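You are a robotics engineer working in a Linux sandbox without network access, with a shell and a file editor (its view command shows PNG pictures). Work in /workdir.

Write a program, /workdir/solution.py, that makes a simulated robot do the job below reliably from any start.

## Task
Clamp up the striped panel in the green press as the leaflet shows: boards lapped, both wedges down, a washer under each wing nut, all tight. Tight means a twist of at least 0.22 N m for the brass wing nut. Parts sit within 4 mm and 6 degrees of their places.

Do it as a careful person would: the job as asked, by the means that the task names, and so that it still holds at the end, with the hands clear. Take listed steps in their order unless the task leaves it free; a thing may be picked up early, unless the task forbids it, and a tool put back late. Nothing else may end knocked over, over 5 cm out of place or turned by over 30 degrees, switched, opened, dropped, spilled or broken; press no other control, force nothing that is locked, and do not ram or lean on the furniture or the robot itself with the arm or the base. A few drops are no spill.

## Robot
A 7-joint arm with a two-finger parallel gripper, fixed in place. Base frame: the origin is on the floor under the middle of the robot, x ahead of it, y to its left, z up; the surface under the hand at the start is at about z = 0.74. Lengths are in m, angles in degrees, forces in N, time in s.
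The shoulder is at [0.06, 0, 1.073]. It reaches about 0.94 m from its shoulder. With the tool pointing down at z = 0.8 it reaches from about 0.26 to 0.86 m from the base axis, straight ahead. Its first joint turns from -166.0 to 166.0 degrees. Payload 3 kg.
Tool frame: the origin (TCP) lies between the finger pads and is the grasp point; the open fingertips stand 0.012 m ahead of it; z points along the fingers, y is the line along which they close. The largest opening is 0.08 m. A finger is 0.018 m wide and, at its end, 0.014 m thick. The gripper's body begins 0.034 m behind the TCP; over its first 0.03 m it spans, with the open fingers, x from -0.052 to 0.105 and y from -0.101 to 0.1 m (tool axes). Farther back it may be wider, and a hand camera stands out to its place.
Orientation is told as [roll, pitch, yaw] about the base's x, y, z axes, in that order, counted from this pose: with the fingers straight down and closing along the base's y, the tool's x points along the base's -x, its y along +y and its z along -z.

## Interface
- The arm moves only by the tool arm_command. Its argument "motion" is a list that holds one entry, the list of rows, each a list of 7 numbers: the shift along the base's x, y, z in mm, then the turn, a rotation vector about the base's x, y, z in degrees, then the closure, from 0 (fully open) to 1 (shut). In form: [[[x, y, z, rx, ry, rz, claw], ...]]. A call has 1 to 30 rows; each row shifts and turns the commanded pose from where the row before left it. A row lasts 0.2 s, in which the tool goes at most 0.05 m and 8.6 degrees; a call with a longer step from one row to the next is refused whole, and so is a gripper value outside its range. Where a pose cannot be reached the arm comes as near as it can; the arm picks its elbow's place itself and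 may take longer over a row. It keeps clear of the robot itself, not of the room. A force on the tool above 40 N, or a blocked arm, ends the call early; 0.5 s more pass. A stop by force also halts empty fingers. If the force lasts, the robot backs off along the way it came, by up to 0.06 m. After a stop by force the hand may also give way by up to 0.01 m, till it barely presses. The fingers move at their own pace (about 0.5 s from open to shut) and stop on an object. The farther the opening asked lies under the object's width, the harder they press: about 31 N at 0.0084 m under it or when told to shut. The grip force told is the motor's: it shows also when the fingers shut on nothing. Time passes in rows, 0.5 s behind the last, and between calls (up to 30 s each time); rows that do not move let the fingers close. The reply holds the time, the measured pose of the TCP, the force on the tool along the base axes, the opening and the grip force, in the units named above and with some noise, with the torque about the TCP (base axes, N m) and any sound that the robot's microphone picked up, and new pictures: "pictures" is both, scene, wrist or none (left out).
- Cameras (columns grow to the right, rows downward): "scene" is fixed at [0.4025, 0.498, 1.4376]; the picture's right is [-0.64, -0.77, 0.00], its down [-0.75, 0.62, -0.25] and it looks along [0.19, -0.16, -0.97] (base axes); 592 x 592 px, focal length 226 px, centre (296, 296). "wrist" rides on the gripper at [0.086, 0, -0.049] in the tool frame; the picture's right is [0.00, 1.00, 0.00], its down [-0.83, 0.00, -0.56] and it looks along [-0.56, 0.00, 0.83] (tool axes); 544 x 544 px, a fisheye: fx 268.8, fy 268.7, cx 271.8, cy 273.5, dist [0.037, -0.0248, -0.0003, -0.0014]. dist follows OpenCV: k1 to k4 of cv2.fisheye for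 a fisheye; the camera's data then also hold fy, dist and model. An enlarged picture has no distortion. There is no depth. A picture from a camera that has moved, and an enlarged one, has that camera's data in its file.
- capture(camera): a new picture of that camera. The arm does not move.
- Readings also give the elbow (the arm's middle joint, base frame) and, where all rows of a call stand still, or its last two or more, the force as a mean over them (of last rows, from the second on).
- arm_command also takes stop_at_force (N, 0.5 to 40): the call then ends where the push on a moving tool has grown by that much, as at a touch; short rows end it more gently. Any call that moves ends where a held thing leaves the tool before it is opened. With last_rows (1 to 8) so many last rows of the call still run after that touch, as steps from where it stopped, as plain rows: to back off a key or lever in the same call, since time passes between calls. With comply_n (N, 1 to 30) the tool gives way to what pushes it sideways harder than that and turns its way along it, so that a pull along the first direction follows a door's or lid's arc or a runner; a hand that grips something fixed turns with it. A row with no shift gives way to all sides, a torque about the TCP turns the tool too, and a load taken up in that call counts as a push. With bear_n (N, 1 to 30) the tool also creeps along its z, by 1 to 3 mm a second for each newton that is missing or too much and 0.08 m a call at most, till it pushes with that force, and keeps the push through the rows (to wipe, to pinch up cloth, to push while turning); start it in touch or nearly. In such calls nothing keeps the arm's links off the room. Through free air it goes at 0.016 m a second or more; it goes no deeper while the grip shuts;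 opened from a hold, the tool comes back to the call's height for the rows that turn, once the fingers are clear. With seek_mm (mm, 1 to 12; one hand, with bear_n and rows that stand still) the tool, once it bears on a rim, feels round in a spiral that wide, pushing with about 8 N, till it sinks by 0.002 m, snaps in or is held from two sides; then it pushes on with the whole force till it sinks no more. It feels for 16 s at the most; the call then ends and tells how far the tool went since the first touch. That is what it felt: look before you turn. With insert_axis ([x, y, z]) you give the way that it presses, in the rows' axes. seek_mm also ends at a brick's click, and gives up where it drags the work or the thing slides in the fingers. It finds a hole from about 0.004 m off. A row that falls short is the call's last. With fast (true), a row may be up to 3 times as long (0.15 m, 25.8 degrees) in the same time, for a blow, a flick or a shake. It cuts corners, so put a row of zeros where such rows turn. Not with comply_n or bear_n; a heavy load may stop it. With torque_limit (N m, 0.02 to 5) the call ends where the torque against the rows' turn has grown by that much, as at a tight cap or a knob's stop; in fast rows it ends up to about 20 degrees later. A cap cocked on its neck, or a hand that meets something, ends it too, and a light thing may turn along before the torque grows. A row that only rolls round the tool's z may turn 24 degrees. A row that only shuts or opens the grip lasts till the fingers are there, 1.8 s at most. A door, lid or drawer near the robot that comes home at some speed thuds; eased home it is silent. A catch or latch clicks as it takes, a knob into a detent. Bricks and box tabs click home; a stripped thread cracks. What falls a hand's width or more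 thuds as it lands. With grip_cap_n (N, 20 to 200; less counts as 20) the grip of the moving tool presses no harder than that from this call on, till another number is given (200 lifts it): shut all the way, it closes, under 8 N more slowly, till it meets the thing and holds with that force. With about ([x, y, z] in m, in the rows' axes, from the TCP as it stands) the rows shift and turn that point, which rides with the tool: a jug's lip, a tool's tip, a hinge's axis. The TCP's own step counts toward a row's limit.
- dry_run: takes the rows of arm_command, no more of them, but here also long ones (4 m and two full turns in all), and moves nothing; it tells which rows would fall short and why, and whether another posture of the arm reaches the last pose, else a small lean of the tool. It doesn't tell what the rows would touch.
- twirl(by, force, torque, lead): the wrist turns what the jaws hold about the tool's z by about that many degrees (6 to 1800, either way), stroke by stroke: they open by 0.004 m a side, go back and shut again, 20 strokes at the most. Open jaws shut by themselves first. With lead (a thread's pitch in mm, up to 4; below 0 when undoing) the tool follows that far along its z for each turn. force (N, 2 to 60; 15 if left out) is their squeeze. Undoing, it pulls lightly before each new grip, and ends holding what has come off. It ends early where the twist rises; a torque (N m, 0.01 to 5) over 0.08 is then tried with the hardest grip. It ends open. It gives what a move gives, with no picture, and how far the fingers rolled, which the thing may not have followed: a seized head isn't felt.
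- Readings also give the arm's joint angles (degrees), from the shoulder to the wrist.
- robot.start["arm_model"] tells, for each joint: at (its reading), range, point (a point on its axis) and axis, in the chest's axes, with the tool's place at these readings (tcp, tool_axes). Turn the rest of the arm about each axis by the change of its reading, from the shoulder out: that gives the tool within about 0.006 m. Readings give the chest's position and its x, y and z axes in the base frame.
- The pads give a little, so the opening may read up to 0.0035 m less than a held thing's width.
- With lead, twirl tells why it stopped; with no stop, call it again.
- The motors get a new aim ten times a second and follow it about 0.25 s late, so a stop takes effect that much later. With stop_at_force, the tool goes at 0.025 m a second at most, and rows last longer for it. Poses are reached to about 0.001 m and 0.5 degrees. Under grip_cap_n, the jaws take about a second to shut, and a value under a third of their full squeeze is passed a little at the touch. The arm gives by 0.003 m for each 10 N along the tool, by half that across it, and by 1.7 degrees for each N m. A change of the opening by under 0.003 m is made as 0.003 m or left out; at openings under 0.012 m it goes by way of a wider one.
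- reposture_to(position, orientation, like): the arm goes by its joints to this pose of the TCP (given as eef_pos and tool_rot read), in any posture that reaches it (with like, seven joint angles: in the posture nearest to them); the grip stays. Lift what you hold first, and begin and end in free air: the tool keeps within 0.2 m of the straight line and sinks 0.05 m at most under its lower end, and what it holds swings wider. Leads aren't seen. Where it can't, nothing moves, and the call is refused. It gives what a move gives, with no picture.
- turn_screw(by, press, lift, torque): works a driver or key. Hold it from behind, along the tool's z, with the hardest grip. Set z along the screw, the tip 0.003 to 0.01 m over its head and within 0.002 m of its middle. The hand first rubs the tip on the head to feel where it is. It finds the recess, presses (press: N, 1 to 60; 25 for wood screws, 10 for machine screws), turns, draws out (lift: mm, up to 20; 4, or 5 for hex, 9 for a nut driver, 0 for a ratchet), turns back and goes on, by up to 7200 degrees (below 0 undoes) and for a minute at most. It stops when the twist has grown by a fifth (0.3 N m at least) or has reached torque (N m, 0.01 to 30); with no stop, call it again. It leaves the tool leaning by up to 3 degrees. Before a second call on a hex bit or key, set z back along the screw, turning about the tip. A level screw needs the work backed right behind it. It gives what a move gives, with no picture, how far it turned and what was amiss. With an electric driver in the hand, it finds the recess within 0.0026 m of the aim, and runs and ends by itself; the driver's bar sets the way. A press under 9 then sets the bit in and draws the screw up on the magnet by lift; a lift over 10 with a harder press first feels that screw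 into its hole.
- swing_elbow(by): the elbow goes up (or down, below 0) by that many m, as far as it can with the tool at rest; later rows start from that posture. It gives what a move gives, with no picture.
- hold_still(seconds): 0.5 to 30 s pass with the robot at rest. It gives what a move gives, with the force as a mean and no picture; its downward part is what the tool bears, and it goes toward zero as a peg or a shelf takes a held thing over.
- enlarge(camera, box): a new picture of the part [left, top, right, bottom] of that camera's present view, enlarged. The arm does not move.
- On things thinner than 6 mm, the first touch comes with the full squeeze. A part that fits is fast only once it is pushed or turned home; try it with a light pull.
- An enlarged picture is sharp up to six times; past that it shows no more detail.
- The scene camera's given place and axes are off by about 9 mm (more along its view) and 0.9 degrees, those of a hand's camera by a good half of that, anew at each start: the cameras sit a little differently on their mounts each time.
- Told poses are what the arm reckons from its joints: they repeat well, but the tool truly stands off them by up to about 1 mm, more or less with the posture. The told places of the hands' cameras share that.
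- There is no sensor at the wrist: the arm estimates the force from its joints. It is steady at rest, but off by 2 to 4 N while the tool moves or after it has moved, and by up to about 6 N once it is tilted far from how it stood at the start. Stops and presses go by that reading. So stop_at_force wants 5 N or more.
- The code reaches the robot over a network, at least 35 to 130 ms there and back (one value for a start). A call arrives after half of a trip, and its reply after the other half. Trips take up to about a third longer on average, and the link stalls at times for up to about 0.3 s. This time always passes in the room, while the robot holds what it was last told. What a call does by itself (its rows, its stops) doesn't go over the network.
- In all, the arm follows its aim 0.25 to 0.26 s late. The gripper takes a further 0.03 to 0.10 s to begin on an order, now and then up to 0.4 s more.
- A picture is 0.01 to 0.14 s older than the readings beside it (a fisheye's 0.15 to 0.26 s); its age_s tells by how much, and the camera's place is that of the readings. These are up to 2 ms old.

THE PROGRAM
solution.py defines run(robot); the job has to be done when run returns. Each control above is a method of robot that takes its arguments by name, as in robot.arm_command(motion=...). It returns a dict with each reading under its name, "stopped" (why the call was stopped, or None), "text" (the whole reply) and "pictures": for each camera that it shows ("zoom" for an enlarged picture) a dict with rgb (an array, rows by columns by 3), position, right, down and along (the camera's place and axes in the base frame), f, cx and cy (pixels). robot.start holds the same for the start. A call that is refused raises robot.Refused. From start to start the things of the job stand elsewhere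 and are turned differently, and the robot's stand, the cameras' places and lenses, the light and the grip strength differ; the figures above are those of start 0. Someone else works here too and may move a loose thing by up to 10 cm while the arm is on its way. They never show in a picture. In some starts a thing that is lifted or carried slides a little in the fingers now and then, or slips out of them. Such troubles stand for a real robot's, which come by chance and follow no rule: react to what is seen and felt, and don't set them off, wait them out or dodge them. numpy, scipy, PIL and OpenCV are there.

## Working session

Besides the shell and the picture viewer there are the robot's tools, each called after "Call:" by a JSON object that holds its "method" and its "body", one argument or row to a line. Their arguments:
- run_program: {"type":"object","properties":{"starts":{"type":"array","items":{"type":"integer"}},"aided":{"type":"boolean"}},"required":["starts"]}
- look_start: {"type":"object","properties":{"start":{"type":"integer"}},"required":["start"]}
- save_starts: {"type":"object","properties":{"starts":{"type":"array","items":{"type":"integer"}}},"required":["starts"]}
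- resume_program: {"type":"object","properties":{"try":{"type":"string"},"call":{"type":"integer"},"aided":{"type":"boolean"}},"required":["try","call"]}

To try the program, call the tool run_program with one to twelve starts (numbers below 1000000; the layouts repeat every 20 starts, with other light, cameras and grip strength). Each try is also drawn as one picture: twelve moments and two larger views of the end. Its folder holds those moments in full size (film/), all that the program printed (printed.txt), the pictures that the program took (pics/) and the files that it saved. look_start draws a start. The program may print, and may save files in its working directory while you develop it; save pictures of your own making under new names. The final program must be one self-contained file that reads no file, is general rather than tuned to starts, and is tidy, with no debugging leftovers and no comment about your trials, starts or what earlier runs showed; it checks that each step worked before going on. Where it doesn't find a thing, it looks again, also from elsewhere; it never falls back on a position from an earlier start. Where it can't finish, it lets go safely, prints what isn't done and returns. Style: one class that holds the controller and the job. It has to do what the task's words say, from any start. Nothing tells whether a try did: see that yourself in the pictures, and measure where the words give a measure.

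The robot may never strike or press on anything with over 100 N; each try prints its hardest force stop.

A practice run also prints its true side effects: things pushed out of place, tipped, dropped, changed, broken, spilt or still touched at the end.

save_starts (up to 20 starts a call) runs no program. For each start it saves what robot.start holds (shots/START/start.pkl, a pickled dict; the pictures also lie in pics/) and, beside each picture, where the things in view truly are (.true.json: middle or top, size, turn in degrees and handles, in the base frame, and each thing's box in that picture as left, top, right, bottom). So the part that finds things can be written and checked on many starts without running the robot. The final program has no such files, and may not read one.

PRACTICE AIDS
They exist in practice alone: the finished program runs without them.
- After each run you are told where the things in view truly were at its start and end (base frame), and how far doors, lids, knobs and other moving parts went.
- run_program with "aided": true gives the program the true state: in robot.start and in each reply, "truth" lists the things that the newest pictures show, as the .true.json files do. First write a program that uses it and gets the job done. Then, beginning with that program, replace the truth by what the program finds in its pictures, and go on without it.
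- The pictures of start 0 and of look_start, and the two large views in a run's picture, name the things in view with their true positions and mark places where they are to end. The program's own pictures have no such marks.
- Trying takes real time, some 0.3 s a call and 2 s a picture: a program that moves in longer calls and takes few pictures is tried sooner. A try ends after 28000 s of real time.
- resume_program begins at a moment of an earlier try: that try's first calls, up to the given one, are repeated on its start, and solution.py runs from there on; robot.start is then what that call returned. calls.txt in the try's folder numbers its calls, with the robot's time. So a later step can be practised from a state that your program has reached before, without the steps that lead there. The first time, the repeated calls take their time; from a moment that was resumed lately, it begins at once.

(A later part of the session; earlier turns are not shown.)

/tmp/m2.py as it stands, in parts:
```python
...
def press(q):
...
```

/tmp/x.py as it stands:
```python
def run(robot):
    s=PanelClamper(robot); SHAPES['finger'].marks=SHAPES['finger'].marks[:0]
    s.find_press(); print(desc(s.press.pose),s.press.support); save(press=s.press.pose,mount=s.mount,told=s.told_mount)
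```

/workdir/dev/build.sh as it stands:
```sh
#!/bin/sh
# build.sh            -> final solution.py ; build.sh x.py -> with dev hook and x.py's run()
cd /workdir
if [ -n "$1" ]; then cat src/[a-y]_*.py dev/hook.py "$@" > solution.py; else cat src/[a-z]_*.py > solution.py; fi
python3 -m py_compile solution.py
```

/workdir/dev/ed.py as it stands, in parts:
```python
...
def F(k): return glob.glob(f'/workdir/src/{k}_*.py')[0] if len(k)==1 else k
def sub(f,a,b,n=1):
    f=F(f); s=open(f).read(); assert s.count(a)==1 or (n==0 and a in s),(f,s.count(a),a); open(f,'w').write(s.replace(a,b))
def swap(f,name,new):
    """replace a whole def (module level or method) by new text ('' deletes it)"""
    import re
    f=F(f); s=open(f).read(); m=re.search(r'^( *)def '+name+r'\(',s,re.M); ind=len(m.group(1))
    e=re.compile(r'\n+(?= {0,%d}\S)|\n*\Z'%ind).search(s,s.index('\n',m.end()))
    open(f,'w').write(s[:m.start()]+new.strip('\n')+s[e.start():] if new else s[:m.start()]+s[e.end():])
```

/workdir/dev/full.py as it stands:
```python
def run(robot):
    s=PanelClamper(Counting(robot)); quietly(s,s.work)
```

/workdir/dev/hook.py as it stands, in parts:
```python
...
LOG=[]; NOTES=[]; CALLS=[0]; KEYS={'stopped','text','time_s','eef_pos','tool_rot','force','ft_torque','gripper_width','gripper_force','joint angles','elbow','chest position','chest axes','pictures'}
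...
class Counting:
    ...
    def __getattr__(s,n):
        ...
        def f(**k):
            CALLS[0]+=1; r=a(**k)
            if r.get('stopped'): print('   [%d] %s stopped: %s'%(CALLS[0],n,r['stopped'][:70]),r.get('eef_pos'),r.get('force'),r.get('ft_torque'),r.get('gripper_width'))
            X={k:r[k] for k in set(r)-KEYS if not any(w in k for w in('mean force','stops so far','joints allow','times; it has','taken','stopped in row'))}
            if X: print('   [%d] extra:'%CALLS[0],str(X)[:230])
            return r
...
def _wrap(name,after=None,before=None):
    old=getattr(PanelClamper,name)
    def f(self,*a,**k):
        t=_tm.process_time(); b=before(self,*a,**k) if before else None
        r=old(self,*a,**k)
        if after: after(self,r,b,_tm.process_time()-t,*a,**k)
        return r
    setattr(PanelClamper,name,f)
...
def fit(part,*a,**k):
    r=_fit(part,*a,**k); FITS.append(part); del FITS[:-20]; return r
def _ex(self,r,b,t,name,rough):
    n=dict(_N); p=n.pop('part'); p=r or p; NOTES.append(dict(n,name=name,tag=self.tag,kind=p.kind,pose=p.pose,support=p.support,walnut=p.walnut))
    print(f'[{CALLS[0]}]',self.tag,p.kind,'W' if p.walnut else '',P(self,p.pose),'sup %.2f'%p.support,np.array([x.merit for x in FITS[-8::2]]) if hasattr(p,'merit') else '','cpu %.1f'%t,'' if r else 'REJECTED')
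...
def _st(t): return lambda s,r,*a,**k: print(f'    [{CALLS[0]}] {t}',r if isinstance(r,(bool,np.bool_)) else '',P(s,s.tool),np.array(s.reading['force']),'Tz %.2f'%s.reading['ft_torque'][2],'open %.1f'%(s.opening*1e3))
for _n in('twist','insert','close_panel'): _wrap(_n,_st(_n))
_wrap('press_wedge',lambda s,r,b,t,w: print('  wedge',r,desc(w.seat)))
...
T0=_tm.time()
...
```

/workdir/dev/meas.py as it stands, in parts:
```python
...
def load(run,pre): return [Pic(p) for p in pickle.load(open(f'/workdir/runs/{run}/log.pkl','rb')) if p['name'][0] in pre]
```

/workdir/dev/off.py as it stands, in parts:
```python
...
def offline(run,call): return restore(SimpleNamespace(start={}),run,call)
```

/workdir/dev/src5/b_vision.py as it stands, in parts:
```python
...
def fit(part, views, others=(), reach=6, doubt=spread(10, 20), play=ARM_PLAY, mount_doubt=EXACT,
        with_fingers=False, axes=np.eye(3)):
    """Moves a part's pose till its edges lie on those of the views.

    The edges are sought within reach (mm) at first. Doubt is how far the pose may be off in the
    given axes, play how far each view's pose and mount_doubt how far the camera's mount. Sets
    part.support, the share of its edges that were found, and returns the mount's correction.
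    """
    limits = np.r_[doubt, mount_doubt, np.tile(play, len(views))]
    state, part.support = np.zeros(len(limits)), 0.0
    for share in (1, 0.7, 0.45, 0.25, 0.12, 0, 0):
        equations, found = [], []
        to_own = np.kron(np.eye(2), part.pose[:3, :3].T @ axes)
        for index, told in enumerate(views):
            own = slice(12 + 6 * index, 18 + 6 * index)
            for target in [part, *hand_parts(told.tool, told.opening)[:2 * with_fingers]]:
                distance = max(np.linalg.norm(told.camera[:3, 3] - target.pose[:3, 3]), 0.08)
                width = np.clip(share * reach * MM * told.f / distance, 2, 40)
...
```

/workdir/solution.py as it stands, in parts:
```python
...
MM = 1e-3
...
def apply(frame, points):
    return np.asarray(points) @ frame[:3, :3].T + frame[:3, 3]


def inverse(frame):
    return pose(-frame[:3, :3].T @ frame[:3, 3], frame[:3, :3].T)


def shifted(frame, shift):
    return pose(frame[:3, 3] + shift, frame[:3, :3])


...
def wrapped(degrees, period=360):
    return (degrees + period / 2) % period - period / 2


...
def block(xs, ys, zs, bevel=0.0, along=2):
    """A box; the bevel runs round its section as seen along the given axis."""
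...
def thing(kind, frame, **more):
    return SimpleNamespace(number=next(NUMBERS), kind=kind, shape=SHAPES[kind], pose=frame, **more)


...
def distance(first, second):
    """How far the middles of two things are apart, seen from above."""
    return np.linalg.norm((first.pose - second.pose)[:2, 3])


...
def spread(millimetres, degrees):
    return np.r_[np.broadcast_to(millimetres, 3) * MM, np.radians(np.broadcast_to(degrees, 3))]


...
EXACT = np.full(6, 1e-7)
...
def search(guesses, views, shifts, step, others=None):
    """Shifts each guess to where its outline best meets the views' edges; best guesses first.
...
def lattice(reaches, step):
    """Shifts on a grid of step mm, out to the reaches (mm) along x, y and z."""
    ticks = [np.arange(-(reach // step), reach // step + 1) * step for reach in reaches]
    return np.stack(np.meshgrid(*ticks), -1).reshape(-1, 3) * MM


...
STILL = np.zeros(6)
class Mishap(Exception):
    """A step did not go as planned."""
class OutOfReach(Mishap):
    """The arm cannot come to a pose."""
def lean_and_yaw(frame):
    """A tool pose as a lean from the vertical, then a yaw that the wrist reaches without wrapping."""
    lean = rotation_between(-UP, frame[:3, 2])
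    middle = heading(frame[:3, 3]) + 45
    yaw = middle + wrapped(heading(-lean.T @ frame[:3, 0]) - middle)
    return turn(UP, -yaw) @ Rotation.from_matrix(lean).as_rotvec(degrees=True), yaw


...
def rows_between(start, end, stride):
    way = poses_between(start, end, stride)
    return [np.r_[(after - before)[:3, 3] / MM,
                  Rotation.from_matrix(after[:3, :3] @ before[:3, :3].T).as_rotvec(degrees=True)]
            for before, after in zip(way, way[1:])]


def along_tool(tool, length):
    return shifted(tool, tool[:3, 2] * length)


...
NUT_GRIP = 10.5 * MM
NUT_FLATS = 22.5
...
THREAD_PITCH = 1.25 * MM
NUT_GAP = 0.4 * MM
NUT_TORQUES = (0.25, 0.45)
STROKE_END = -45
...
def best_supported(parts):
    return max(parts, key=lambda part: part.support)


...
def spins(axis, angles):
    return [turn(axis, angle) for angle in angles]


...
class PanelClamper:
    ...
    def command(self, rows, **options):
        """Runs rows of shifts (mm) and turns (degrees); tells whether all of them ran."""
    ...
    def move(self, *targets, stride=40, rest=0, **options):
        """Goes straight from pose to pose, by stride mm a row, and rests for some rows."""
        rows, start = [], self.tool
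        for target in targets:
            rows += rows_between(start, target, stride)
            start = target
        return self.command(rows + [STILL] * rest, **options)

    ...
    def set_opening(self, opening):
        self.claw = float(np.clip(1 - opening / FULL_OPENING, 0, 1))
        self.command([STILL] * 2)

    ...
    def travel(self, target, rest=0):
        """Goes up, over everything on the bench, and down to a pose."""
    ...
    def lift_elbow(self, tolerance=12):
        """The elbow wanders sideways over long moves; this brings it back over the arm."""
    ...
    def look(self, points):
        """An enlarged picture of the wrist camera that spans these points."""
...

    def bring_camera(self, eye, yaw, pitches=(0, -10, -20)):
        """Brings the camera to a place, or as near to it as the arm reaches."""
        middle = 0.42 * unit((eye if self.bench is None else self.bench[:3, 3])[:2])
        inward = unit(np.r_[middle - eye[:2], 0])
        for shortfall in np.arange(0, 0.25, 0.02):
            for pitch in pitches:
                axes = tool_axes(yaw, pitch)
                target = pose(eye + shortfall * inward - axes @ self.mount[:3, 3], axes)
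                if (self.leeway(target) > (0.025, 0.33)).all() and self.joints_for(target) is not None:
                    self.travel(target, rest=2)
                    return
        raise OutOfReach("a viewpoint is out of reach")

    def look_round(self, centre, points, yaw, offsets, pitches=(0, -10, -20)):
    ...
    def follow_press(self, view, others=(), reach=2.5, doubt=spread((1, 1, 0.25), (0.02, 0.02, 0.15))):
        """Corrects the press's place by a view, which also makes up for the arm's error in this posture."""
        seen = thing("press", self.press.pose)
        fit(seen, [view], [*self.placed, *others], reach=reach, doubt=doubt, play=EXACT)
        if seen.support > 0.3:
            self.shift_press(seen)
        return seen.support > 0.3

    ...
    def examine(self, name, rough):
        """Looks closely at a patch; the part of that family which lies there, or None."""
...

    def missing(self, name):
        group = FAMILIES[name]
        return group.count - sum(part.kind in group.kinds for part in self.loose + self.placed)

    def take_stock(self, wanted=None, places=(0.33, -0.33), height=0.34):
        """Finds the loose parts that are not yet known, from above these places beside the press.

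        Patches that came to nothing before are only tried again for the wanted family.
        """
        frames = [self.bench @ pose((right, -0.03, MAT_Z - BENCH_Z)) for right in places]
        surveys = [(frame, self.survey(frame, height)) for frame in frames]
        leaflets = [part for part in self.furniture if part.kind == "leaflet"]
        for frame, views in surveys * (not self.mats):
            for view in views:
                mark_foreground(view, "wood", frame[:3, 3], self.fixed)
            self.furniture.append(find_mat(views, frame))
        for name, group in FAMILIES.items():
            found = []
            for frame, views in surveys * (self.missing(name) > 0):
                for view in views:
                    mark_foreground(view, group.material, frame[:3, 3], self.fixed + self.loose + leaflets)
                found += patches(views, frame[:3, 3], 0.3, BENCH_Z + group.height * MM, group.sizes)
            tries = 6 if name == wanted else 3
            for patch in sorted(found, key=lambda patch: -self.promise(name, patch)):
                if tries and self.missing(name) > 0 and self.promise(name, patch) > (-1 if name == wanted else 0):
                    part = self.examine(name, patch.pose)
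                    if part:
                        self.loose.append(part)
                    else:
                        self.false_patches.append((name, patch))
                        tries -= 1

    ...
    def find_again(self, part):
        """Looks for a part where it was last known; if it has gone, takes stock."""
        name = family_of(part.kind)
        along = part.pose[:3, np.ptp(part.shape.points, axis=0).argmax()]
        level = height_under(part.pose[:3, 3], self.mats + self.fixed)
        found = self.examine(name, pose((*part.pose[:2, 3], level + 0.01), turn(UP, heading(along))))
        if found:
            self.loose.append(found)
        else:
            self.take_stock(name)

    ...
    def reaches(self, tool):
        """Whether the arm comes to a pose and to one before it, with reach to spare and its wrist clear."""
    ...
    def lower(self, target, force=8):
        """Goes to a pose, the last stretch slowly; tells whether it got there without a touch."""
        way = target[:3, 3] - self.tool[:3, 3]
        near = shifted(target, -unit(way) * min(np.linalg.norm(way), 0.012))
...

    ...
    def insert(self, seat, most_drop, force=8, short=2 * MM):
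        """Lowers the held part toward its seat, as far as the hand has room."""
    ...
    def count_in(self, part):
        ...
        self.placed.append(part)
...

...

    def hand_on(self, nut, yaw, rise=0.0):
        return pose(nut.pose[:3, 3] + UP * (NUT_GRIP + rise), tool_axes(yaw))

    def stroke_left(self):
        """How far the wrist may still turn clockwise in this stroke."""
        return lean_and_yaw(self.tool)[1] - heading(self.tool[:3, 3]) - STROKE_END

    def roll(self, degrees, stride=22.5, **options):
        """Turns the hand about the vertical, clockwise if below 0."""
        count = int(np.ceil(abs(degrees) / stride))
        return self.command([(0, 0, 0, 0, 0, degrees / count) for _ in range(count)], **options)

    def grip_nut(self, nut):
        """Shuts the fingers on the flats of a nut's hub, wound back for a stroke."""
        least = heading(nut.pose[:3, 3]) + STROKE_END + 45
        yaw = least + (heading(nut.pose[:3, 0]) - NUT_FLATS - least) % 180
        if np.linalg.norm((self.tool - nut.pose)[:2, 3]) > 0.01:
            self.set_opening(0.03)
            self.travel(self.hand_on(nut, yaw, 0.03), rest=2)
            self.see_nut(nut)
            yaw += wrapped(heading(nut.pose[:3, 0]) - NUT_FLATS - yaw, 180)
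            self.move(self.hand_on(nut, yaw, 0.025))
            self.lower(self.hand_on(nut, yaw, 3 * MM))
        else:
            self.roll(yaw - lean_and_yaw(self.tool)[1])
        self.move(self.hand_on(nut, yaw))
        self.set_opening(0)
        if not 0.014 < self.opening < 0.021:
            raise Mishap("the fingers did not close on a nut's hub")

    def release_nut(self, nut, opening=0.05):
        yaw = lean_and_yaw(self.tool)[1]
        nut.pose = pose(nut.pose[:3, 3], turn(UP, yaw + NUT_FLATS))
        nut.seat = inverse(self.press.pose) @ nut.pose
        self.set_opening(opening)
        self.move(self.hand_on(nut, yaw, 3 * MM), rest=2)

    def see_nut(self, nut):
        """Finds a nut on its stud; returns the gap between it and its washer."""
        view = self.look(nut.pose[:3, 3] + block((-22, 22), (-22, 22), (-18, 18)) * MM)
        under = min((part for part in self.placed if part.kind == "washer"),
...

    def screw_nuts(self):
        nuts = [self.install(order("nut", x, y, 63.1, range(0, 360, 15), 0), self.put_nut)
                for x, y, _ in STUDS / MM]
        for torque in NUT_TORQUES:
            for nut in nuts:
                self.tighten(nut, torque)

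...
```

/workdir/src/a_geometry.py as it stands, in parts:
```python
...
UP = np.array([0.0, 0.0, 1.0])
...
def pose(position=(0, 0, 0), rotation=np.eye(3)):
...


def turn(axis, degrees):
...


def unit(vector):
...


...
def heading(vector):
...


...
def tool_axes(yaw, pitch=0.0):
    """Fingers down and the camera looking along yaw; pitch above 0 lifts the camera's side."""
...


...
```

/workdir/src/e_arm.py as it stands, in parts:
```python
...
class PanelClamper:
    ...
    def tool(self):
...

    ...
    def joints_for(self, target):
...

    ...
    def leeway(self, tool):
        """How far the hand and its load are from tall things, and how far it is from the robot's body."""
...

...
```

View /workdir/runs/029_start34/film.png

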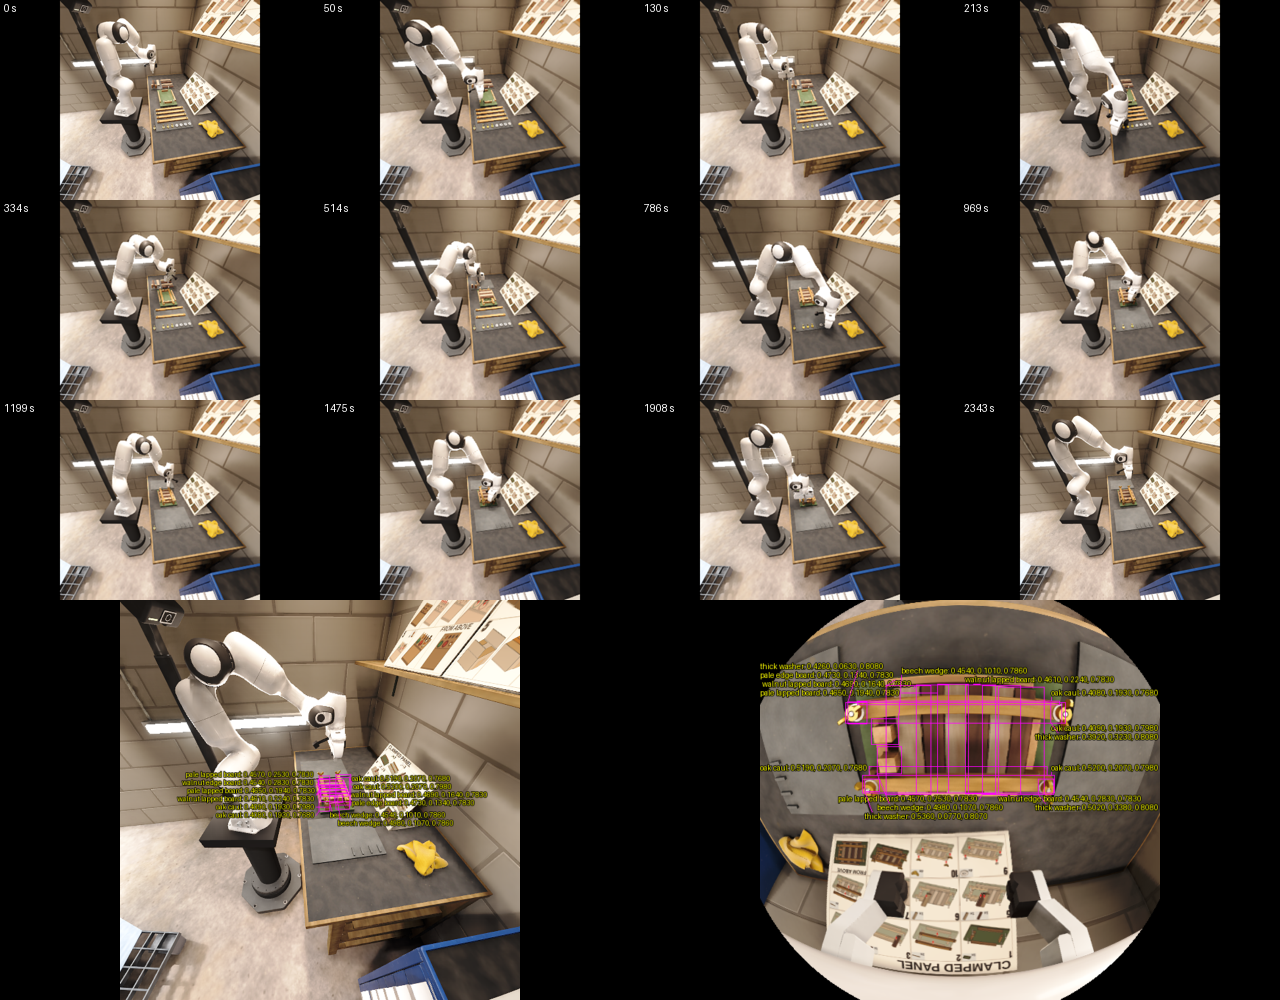

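```bash
cd /workdir && ls runs/029_start23/film | tail -4; cat dev/show.py | head -30; python3 dev/show.py 029_start23 4 '#686-704'; head -1 runs/029_start23/out.txt; cat dev/ed.py
```

```text
08_575s.png
09_786s.png
10_874s.png
11_977s.png
exec(open('/workdir/dev/lib.py').read())
# show.py run cols sel...   sel = tag prefix, or #call, or #a-b
ims=[]
def want(v):
    for a in sys.argv[3:]:
        if a[0]=='#':
            lo,_,hi=a[1:].partition('-')
            if int(lo)<=v.call<=int(hi or lo): return True
        elif v.tag==a or (a[-1]=='*' and v.tag.startswith(a[:-1])): return True
D=loadlog(sys.argv[1],want)
for v in D['views']:
    if want(v):
        parts=v.parts+[thing(n['kind'],n['pose']) for n in D['notes'] if n['tag']==v.tag]
        im=v.rgb[...,::-1].copy()
        for p in parts: overlay(v,[p],parts,(0,255,255) if p.kind=='press' else (255,0,255),im)
        ims.append(label(im,f'{v.tag} {v.call}'))
c=int(sys.argv[2]); sheet(ims,c,sz=None if c<=3 else 1800//c)
press [477.   117.06 758.67] [ -0.   -0.  -84.2] 0.82
import glob
def F(k): return glob.glob(f'/workdir/src/{k}_*.py')[0] if len(k)==1 else k
def sub(f,a,b,n=1):
    f=F(f); s=open(f).read(); assert s.count(a)==1 or (n==0 and a in s),(f,s.count(a),a); open(f,'w').write(s.replace(a,b))
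def swap(f,name,new):
    """replace a whole def (module level or method) by new text ('' deletes it)"""
    import re
    f=F(f); s=open(f).read(); m=re.search(r'^( *)def '+name+r'\(',s,re.M); ind=len(m.group(1))
    e=re.compile(r'\n+(?= {0,%d}\S)|\n*\Z'%ind).search(s,s.index('\n',m.end()))
    open(f,'w').write(s[:m.start()]+new.strip('\n')+s[e.start():] if new else s[:m.start()]+s[e.end():])
```

View /tmp/a.png

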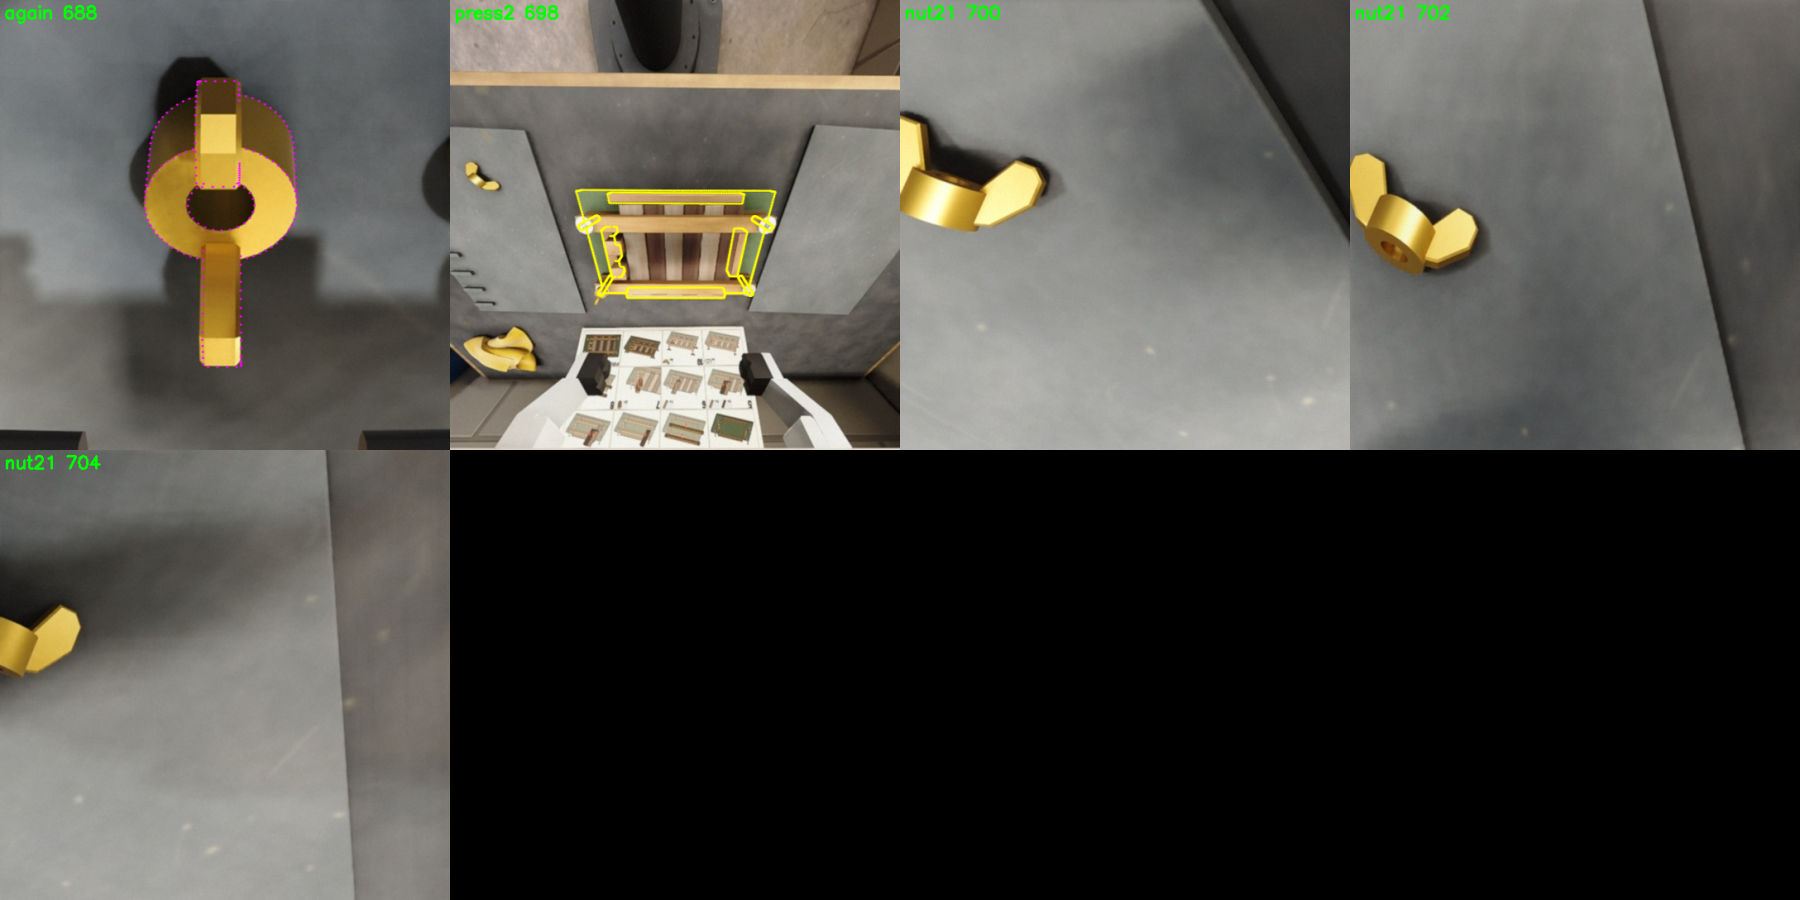

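```bash
cd /workdir && cat dev/off.py dev/plans.py; grep -n -A32 "^def solve_joints" src/a_geometry.py; tail -8 runs/029_start31/calls.txt
```

```text
# offline: exec this, then s=offline(run,call)
import glob,sys,time
exec(compile(''.join(open(f).read() for f in sorted(glob.glob('/workdir/src/[a-y]_*.py')))+open('/workdir/dev/hook.py').read(),'all','exec'))
def offline(run,call): return restore(SimpleNamespace(start={}),run,call)
exec(open('/workdir/dev/off.py').read())
import io,contextlib,os
for r in sorted(glob.glob('/workdir/runs/028*')):
    ck=glob.glob(r+'/ck_*')
    if not ck: continue
    s=offline(os.path.basename(r),int(ck[0].split('_')[-1][:-4])); out=[]
    orders=[order('caul',0,y,8.3) for y in(56,-56)]+[order(k,-82.5+30.3*i,0,23.3,(0,),9,w) for i,(k,w) in enumerate(PANEL)]+[order('wedge',97.4,y,30,most_drop=8) for y in(22,-22)]+[order('caul',0,y,38.3) for y in(56,-56)]+[order('washer',x,y,48.4,range(0,360,15),8) for x,y,_ in STUDS/MM]+[order('nut',x,y,63.1,range(0,360,15),0) for x,y,_ in STUDS/MM]
    for o in orders:
        parts=[p for p in s.loose if (p.kind,p.walnut)==(o.kind,o.walnut)]
        if not parts: out.append('MISSING'); continue
        with contextlib.redirect_stdout(io.StringIO()):
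            plans=[]
            for p in parts:
                if all(q.risk>.8 for q in plans): plans+=filter(None,[s.plan_for_press(p,o)])
            tag=''
            for p in parts:
                if not plans: tag='ASIDE'; plans+=filter(None,[s.plan(p,GRIPS[p.kind],s.goals_aside(p),3*MM)])
        if not plans: out.append(o.kind[0]+':NONE'); p=parts[0]
        else: q=min(plans,key=lambda q:q.cost); p=q.part; out.append(f'{o.kind[0]}{tag}:{q.drop*1e3:.0f}'+(f'r{q.risk:.1f}' if q.risk>1 else '')+(f'c{q.cost:.0f}' if tag else ''))
        s.loose.remove(p); p.pose=s.press.pose@shifted(o.seats[0],UP*{'wedge':-.0035,'nut':-.007}.get(o.kind,0)); s.count_in(p)
    print(r[-2:],' '.join(out))
298:def solve_joints(model, target):
299-    """The elbow-up joint angles that give a tool pose in the chest's axes, or None."""
300-    low, high = model["range"].T
301-    azimuth = heading(target[:3, 3] - model["point"][0])
302-    upright = rotation_between(target[:3, 2], -UP) @ target[:3, :3]
303-    roll = wrapped(azimuth - heading(-upright[:, 0]) - (low[6] + high[6]) / 2) + (low[6] + high[6]) / 2
304-    joints = np.array([azimuth, 15, 0, 115, 0, 50, roll], float)
305-    ease = np.array([1, 1, 0.15, 1, 1, 1, 1])
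306-    for _ in range(40):
307-        points, axes, tool = arm_frames(model, joints)
308-        spin = cv2.Rodrigues(target[:3, :3] @ tool[:3, :3].T)[0].ravel()
309-        error = np.r_[target[:3, 3] - tool[:3, 3], 0.3 * spin]
310-        if np.linalg.norm(error) < 0.3 * MM:
311-            return joints
312-        jacobian = np.c_[np.cross(axes, tool[:3, 3] - points), 0.3 * axes].T * ease
313-        step = np.degrees(ease * (jacobian.T @ np.linalg.solve(
314-            jacobian @ jacobian.T + 1e-4 * np.eye(6), error)))
315-        joints = np.clip(joints + step * min(1, 25 / np.abs(step).max()), low + 3, high - 3)
316-    return None
35 54.0 s enlarge
36 55.9 s arm_command
37 56.0 s enlarge
38 58.4 s arm_command
39 58.5 s enlarge
40 59.7 s arm_command
41 61.3 s arm_command
42 64.1 s arm_command
```

```bash
cd /workdir && cat > /tmp/t.py <<'E'
exec(open('/workdir/dev/off.py').read())
import pickle
s=offline('029_start31',42)
D=pickle.load(open('runs/029_start31/log.pkl','rb'))
for v in D['views'][-5:]: print(v.call,v.camera[:3,3],v.tool[:3,3],heading(-v.tool[:3,0]),s.leeway(v.tool))
a,b=D['views'][-2:]
yaw=heading(-a.tool[:3,0]); eye=b.camera[:3,3]+turn(UP,yaw)@(-0.2785+0.1015,-0.085,-0.0685)
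middle = 0.42 * unit(s.bench[:2, 3]); inward = unit(np.r_[middle - eye[:2], 0])
for sh in np.arange(0,.25,.04):
    axes=tool_axes(yaw,0); t=pose(eye+sh*inward-axes@s.mount[:3,3],axes); print(t[:3,3],s.leeway(t),s.joints_for(t))
E
python3 /tmp/t.py
```

```text
31 [0.26 0.13 0.92] [0.35 0.13 0.88] 4.930044636524859 [0.03 0.37]
33 [ 0.36 -0.03  0.99] [ 0.45 -0.02  0.95] 4.688684151596365 [0.03 0.39]
35 [0.28 0.07 0.92] [0.37 0.08 0.88] 4.43167543641627 [0.03 0.38]
37 [0.27 0.12 0.92] [0.36 0.13 0.88] 4.441356498317806 [0.03 0.39]
39 [ 0.36 -0.07  0.99] [ 0.45 -0.07  0.95] 4.649199295071609 [0.03 0.39]
[ 0.28 -0.17  0.88] [0.03 0.33] None
[ 0.3  -0.13  0.88] [0.03 0.32] None
[ 0.31 -0.09  0.88] [0.03 0.33] None
[ 0.33 -0.06  0.88] [0.03 0.33] None
[ 0.34 -0.02  0.88] [0.03 0.34] None
[0.36 0.02 0.88] [0.03 0.36] None
[0.37 0.05 0.88] [0.03 0.38] None
```

```bash
cd /workdir && for k in 23 34; do awk '/== call 1039/{exit} /nut gap/{printf "%s ",$4} /^== call/{if($NF=="nut")print ""}' runs/029_start$k/out.txt; done; grep -n -A12 "^def lattice" src/*.py; cat src/b_vision.py | sed -n 1,234p | grep -n -E "^def |detail"
```

```text
6.51 5.96 5.29 4.61 4.07 3.45 2.80 2.05 1.39 0.78 0.65 0.20 
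6.80 6.33 5.72 5.01 4.37 3.69 3.17 2.60 1.73 1.23 0.64 -0.07 
6.61 5.94 5.22 4.57 3.92 3.29 2.64 2.02 1.41 0.82 -0.02 
7.21 6.56 5.94 5.35 4.67 4.01 3.40 2.82 2.13 1.58 1.07 0.35 
6.10 5.32 4.73 4.12 3.48 3.00 2.16 1.73 0.94 0.37 src/b_vision.py:231:def lattice(reaches, step):
src/b_vision.py-232-    """Shifts on a grid of step mm, out to the reaches (mm) along x, y and z."""
src/b_vision.py-233-    ticks = [np.arange(-(reach // step), reach // step + 1) * step for reach in reaches]
src/b_vision.py-234-    return np.stack(np.meshgrid(*ticks), -1).reshape(-1, 3) * MM
8:def camera_pose(picture):
13:def picture_pixels(picture, local):
24:def make_view(picture, tool, mount, opening):
36:def pixels(view, local):
40:def project(view, points):
44:def sample(image, where, outside=None):
51:def hand_parts(tool, opening, behind="palm"):
58:def hidden(points, eye, part, margin):
73:def in_picture(part, edges, view):
78:def outline_edges(part, view):
86:def visible_edges(part, view, others=()):
95:def silhouette(view, parts):
104:def find_edges(view, where, normals, reach):
120:def edge_equations(part, view, edges, reach):
135:def spread(millimetres, degrees):
143:def fit(part, views, others=(), reach=6, doubt=spread(10, 20), play=ARM_PLAY, mount_doubt=EXACT,
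149:    part.support, the share of its edges that were found, and part.detail, in which short edges count
153:    state, part.support, part.detail = np.zeros(len(limits)), 0.0, 0.0
187:    part.support, part.detail = np.average(hits, weights=lengths ** 0.7 + 1e-9), hits.mean()
191:def edge_field(view, blur):
201:def search(guesses, views, shifts, step, others=None):
231:def lattice(reaches, step):
```

```bash
cd /workdir && cp -r src dev/src6 && sed -n 143,230p src/b_vision.py
```

```text
def fit(part, views, others=(), reach=6, doubt=spread(10, 20), play=ARM_PLAY, mount_doubt=EXACT,
        with_fingers=False, axes=np.eye(3)):
    """Moves a part's pose till its edges lie on those of the views.

    The edges are sought within reach (mm) at first. Doubt is how far the pose may be off in the
    given axes, play how far each view's pose and mount_doubt how far the camera's mount. Sets
    part.support, the share of its edges that were found, and part.detail, in which short edges count
    as much as long ones. Returns the mount's correction.
    """
    limits = np.r_[doubt, mount_doubt, np.tile(play, len(views))]
    state, part.support, part.detail = np.zeros(len(limits)), 0.0, 0.0
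    for share in (1, 0.7, 0.45, 0.25, 0.12, 0, 0):
        equations, found = [], []
        to_own = np.kron(np.eye(2), part.pose[:3, :3].T @ axes)
        for index, told in enumerate(views):
            own = slice(12 + 6 * index, 18 + 6 * index)
            for target in [part, *hand_parts(told.tool, told.opening)[:2 * with_fingers]]:
                depth = max(np.linalg.norm(told.camera[:3, 3] - target.pose[:3, 3]), 0.08)
                width = np.clip(share * reach * MM * told.f / depth, 2, 40)
                view = copy(told)
                view.camera = nudged(told.camera, state[6:12] + state[own] * (target is part))
                edges = (visible_edges(part, view, others) if target is part
                         else in_picture(target, target.shape.marks, view))
                if len(edges) == 0:
                    continue
                offsets, lengths, weights, by_part, by_camera = edge_equations(target, view, edges, width)
                rows = np.zeros((len(edges), len(state)))
                rows[:, 6:12] = by_camera
                if target is part:
                    rows[:, :6], rows[:, own] = by_part @ to_own, by_camera
                    near = np.exp(-(offsets / max(1, 0.3 * MM * view.f / depth)) ** 2)
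                    found.append((weights * near, lengths))
                equations.append((rows, offsets, weights, np.full(len(edges), max(0.5, width / 4))))
        if not found:
            return np.zeros(6)
        rows, offsets, weights, widths = map(np.concatenate, zip(*equations))
        step = np.zeros(len(state))
        for _ in range(4):
            weighted = rows.T * weights / (widths ** 2 + (offsets - rows @ step) ** 2) / 10
            step = np.linalg.solve(weighted @ rows + np.diag(limits ** -2.0),
                                   weighted @ offsets - state / limits ** 2)
        state += step
        part.pose = nudged(part.pose, to_own @ step[:6])
    hits, lengths = map(np.concatenate, zip(*found))
    part.support, part.detail = np.average(hits, weights=lengths ** 0.7 + 1e-9), hits.mean()
    return state[6:12]


def edge_field(view, blur):
    """Per pixel, the doubled direction of its edge, and the outward slope of the foreground."""
    slopes = np.array([[cv2.Sobel(layer, -1, *order) / 8 for order in ((1, 0), (0, 1))] for layer in view.layers])
    (across, down), powers = slopes[0], (slopes ** 2).sum((1, 4)) + 1e-6
    scale = powers.min(0) / (powers.min(0) + 0.1) / powers[0] / 3
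    channels = [(across ** 2 - down ** 2).sum(2) * scale, 2 * (across * down).sum(2) * scale]
    channels += [-cv2.Sobel(view.foreground, -1, *order) / 8 for order in ((1, 0), (0, 1))]
    return cv2.GaussianBlur(np.dstack(channels), (0, 0), blur)


def search(guesses, views, shifts, step, others=None):
    """Shifts each guess to where its outline best meets the views' edges; best guesses first.

    The shifts lie about step (mm) apart. What hides the edges is only heeded if others is given.
    """
    scales = [view.f / np.linalg.norm(view.camera[:3, 3] - guesses[0].pose[:3, 3]) for view in views]
    fields = [edge_field(view, max(1.0, 0.6 * step * MM * scale)) for view, scale in zip(views, scales)]
    for guess in guesses:
        scores = np.zeros(len(shifts))
        for view, field in zip(views, fields):
            edges = outline_edges(guess, view) if others is None else visible_edges(guess, view, others)
            thinning = 1 + len(edges) // 120
            edges = edges[::thinning]
            if len(edges) == 0:
                continue
            relative = inverse(view.camera) @ guess.pose
            local = apply(relative, edges[:, :3])
            along, outward = (pixels(view, apply(relative, edges[:, :3] + way * MM)) - pixels(view, local)
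                              for way in (edges[:, 3:6], edges[:, 6:9] + edges[:, 9:12]))
            nx, ny = (unit(along)[:, ::-1] * (-1, 1)).T
            side = np.sign(nx * outward[:, 0] + ny * outward[:, 1]) * (edges[:, 12] == 0)
            wanted = np.c_[nx * nx - ny * ny, 2 * nx * ny, nx * side, ny * side]
            wanted *= np.linalg.norm(along, axis=1, keepdims=True) * thinning
            where = pixels(view, (shifts @ view.camera[:3, :3])[:, None].astype(np.float32)
                           + local.astype(np.float32))
            scores += sample(field, where, 0).reshape(len(shifts), -1) @ wanted.ravel()
        guess.pose, guess.score = shifted(guess.pose, shifts[scores.argmax()]), scores.max()
    return sorted(guesses, key=lambda guess: -guess.score)
```

```bash
cd /workdir && cat > /tmp/e.py <<'E'
exec(open('/workdir/dev/ed.py').read())
sub('b','''part.support, the share of its edges that were found, and part.detail, in which short edges count
    as much as long ones. Returns the mount's correction.''','''part.support, the share of its edges that were found. Returns the mount's correction.''')
sub('b','state, part.support, part.detail = np.zeros(len(limits)), 0.0, 0.0','state, part.support = np.zeros(len(limits)), 0.0')
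sub('b','part.support, part.detail = np.average(hits, weights=lengths ** 0.7 + 1e-9), hits.mean()','part.support = np.average(hits, weights=lengths ** 0.7 + 1e-9)')
swap('e','bring_camera','''
    def bring_camera(self, eye, yaw, pitches=(0, -10, -20)):
        """Brings the camera to a place, or as near to it as the arm reaches."""
        for shift in sorted(lattice((240, 240, 0), 20), key=np.linalg.norm):
            for pitch in pitches:
                axes = tool_axes(yaw, pitch)
                target = pose(eye + shift - axes @ self.mount[:3, 3], axes)
                if (0.33 < np.linalg.norm(target[:2, 3]) < 0.9 and self.leeway(target)[0] > 0.025
                        and self.joints_for(target) is not None):
                    self.travel(target, rest=2)
                    return
        raise OutOfReach("a viewpoint is out of reach")
''')
sub('f','''                    part = self.examine(name, patch.pose)
                    if part:
                        self.loose.append(part)
                    else:
                        self.false_patches.append((name, patch))
''','''                    if not self.add_part(name, patch.pose):
                        self.false_patches.append((name, patch))
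''')
sub('f','''    def missing(self, name):''','''    def add_part(self, name, rough):
        """Adds the part at a patch to the loose ones; tells whether one lies there."""
        count = len(self.loose)
        with suppress(OutOfReach):
            self.loose += filter(None, [self.examine(name, rough)])
        return len(self.loose) > count

    def missing(self, name):''')
sub('f','''        found = self.examine(name, pose((*part.pose[:2, 3], level + 0.01), turn(UP, heading(along))))
        if found:
            self.loose.append(found)
        else:
''','''        if not self.add_part(name, pose((*part.pose[:2, 3], level + 0.01), turn(UP, heading(along)))):
''')
s=open(F('h')).read()
a=s.index('    def hand_on(self'); b=s.index('    def screw_nuts')
new='''    def hand_on(self, nut, yaw, rise=0.0):
        return pose(nut.pose[:3, 3] + UP * (NUT_GRIP + rise), tool_axes(yaw))

    def stroke_start(self, nut):
        """The yaw at which the fingers meet the flats of a nut's hub with room for a stroke."""
        least = heading(nut.pose[:3, 3]) + STROKE_END + 45
        return least + (heading(nut.pose[:3, 0]) - NUT_FLATS - least) % 180

    def come_to_nut(self, nut):
        """Brings the open fingers round a nut that stands on its stud."""
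        self.move(shifted(self.tool, 0.03 * UP), stride=12)
        self.lift_elbow()
        self.set_opening(0.03)
        yaw = self.stroke_start(nut)
        self.travel(self.hand_on(nut, yaw, 0.03), rest=2)
        self.follow_press(self.look(apply(self.tool, block((-60, 90), (-80, 80), (45, 80)) * MM)))
        self.see_nut(nut)
        yaw += wrapped(self.stroke_start(nut) - yaw, 180)
        self.move(self.hand_on(nut, yaw, 0.025))
        self.lower(self.hand_on(nut, yaw, 3 * MM))
        self.set_opening(NUT_SWEEP)

    def grip_nut(self, nut):
        """Winds the open fingers back round a nut and shuts them on its hub."""
        yaw, start = lean_and_yaw(self.tool)[1], self.stroke_start(nut)
        self.command(rows_between(self.tool, self.hand_on(nut, yaw), 5) + roll_rows(start - yaw))
        self.set_opening(0)
        if not 0.014 < self.opening < 0.021:
            raise Mishap("the fingers did not close on a nut's hub")

    def stroke(self, nut, degrees, torque, stride=22.5):
        """Screws the gripped nut on and lets go of it; tells how far it went and whether a torque ended that."""
        start = lean_and_yaw(self.tool)[1]
        degrees = min(degrees, start - heading(self.tool[:3, 3]) - STROKE_END)
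        self.command(roll_rows(-degrees, stride), torque_limit=torque)
        resisted, yaw = "torque" in (self.reading["stopped"] or ""), lean_and_yaw(self.tool)[1]
        self.set_opening(NUT_SWEEP)
        nut.pose = pose(nut.pose[:3, 3] - UP * THREAD_PITCH * (start - yaw) / 360, turn(UP, yaw + NUT_FLATS))
        nut.seat = inverse(self.press.pose) @ nut.pose
        return start - yaw, resisted

    def see_nut(self, nut):
        """Finds a nut on its stud; returns the gap between it and its washer."""
        view = self.look(nut.pose[:3, 3] + block((-22, 22), (-22, 22), (-18, 18)) * MM)
        under = min((part for part in self.placed if part.kind == "washer"), key=lambda part: distance(part, nut))
        others = [part for part in self.fixed if part is not nut]
        guesses = [thing("nut", nut.pose @ pose(rotation=spin)) for spin in spins(UP, range(-60, 61, 5))]
        seen = search(guesses, [view], lattice((1, 1, 2), 1), 1, others)[:3]
        for guess in seen:
            fit(guess, [view], others, reach=2, doubt=spread((0.5, 0.5, 2), (0.1, 0.1, 5)), play=EXACT)
        seen = best_supported(seen)
        washer = thing("washer", pose((*seen.pose[:2, 3], under.pose[2, 3])))
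        fit(washer, [view], [seen], reach=1.5, doubt=spread((0.25, 0.25, 1), 0.1), play=EXACT)
        nut.support = seen.support
        if seen.support < 0.35:
            raise Mishap("a nut does not stand on its stud")
        gap = (seen.pose - (washer if washer.support > 0.4 else under).pose)[2, 3] - NUT_OVER_WASHER
        nut.pose = pose((*nut.pose[:2, 3], under.pose[2, 3] + NUT_OVER_WASHER + gap),
                        turn(UP, heading(seen.pose[:3, 0])))
        nut.seat = inverse(self.press.pose) @ nut.pose
        return gap

    def put_nut(self, seat, most_drop):
        """Starts the held nut on its stud and runs it down till it nearly meets its washer."""
        nut = self.held
        self.insert(shifted(seat, -1.5 * MM * UP), most_drop, short=3.5 * MM)
        nut.pose, self.held = self.press.pose @ seat, None
        self.stroke(nut, 180, NUT_TORQUES[0])
        for _ in range(12):
            gap = self.see_nut(nut)
            if gap < NUT_GAP + 0.25 * MM:
                return self.count_in(nut)
            started = gap < 6.3 * MM
            degrees = min((gap - NUT_GAP) / THREAD_PITCH * 360, 900 if started else 180)
            while degrees > 30:
                self.grip_nut(nut)
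                if not started:
                    self.move(shifted(self.tool, -1.5 * MM * UP))
                turned, resisted = self.stroke(nut, degrees, NUT_TORQUES[0])
                degrees = 0 if resisted else degrees - max(turned, 30)
        raise Mishap("a nut does not run down its stud")

    def tighten(self, nut, torque):
        self.come_to_nut(nut)
        for _ in range(8):
            self.grip_nut(nut)
            _, resisted = self.stroke(nut, 180, torque, stride=6)
            if self.see_nut(nut) < 1.2 * MM and resisted:
                return
        raise Mishap("a nut does not come tight")

'''
open(F('h'),'w').write(s[:a]+new+s[b:])
sub('c','NUT_TORQUES = (0.25, 0.45)','NUT_OVER_WASHER = 7.5 * MM\nNUT_SWEEP = 0.05\nNUT_TORQUES = (0.5, 0.7)')
sub('c','def along_tool(','''def roll_rows(degrees, stride=22.5):
    """Rows that turn the hand about the vertical, clockwise if below 0."""
    count = max(1, int(np.ceil(abs(degrees) / stride)))
    return [(0, 0, 0, 0, 0, degrees / count)] * count


def along_tool(''')
H='/workdir/dev/hook.py'
sub(H,"n=dict(_N); p=n.pop('part'); p=r or p;","n=dict(_N); p=n.pop('part'); p=r or p; p.walnut=getattr(p,'walnut',False);")
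sub(H,"for _n in('twist','insert','close_panel'): _wrap(_n,_st(_n))","""for _n in('insert','close_panel'): _wrap(_n,_st(_n))
_wrap('stroke',lambda s,r,b,t,nut,deg,tq,**k: (k or r[1]) and print(f'    [{CALLS[0]}] stroke {r[0]:.0f} {r[1]} limit {tq} Tz open',s.reading['ft_torque'][2]))""")
sub(H,"CALLS[0]+=1; r=a(**k)\n","if _tm.time()-T0>LIMIT[0]: raise RuntimeError('watchdog')\n            CALLS[0]+=1; r=a(**k)\n")
sub(H,"LOG=[];","LIMIT=[5400]; LOG=[];")
E
python3 /tmp/e.py; cat >> dev/full.py <<'E'
E
cat > dev/torq.py <<'E'
_cmd=PanelClamper.command
def _command(s,rows,**k):
    r=_cmd(s,rows,**k)
    if k.get('torque_limit',0)>0.6 and not r:
        keep=s.reading; T=[]
        for i in range(2): _cmd(s,[STILL]); T.append(s.reading['ft_torque'][2])
        _cmd(s,[(0,0,0,0,0,-1.5)]); T.append(s.reading['ft_torque'][2]); _cmd(s,[STILL]); T.append(s.reading['ft_torque'][2]); print('      held',T,s.opening); s.reading=dict(s.reading,stopped=keep['stopped'])
    return r
PanelClamper.command=_command
E
dev/build.sh dev/torq.py dev/full.py && python3 -m pyflakes solution.py 2>/dev/null | head
```

```text
(no output)
```

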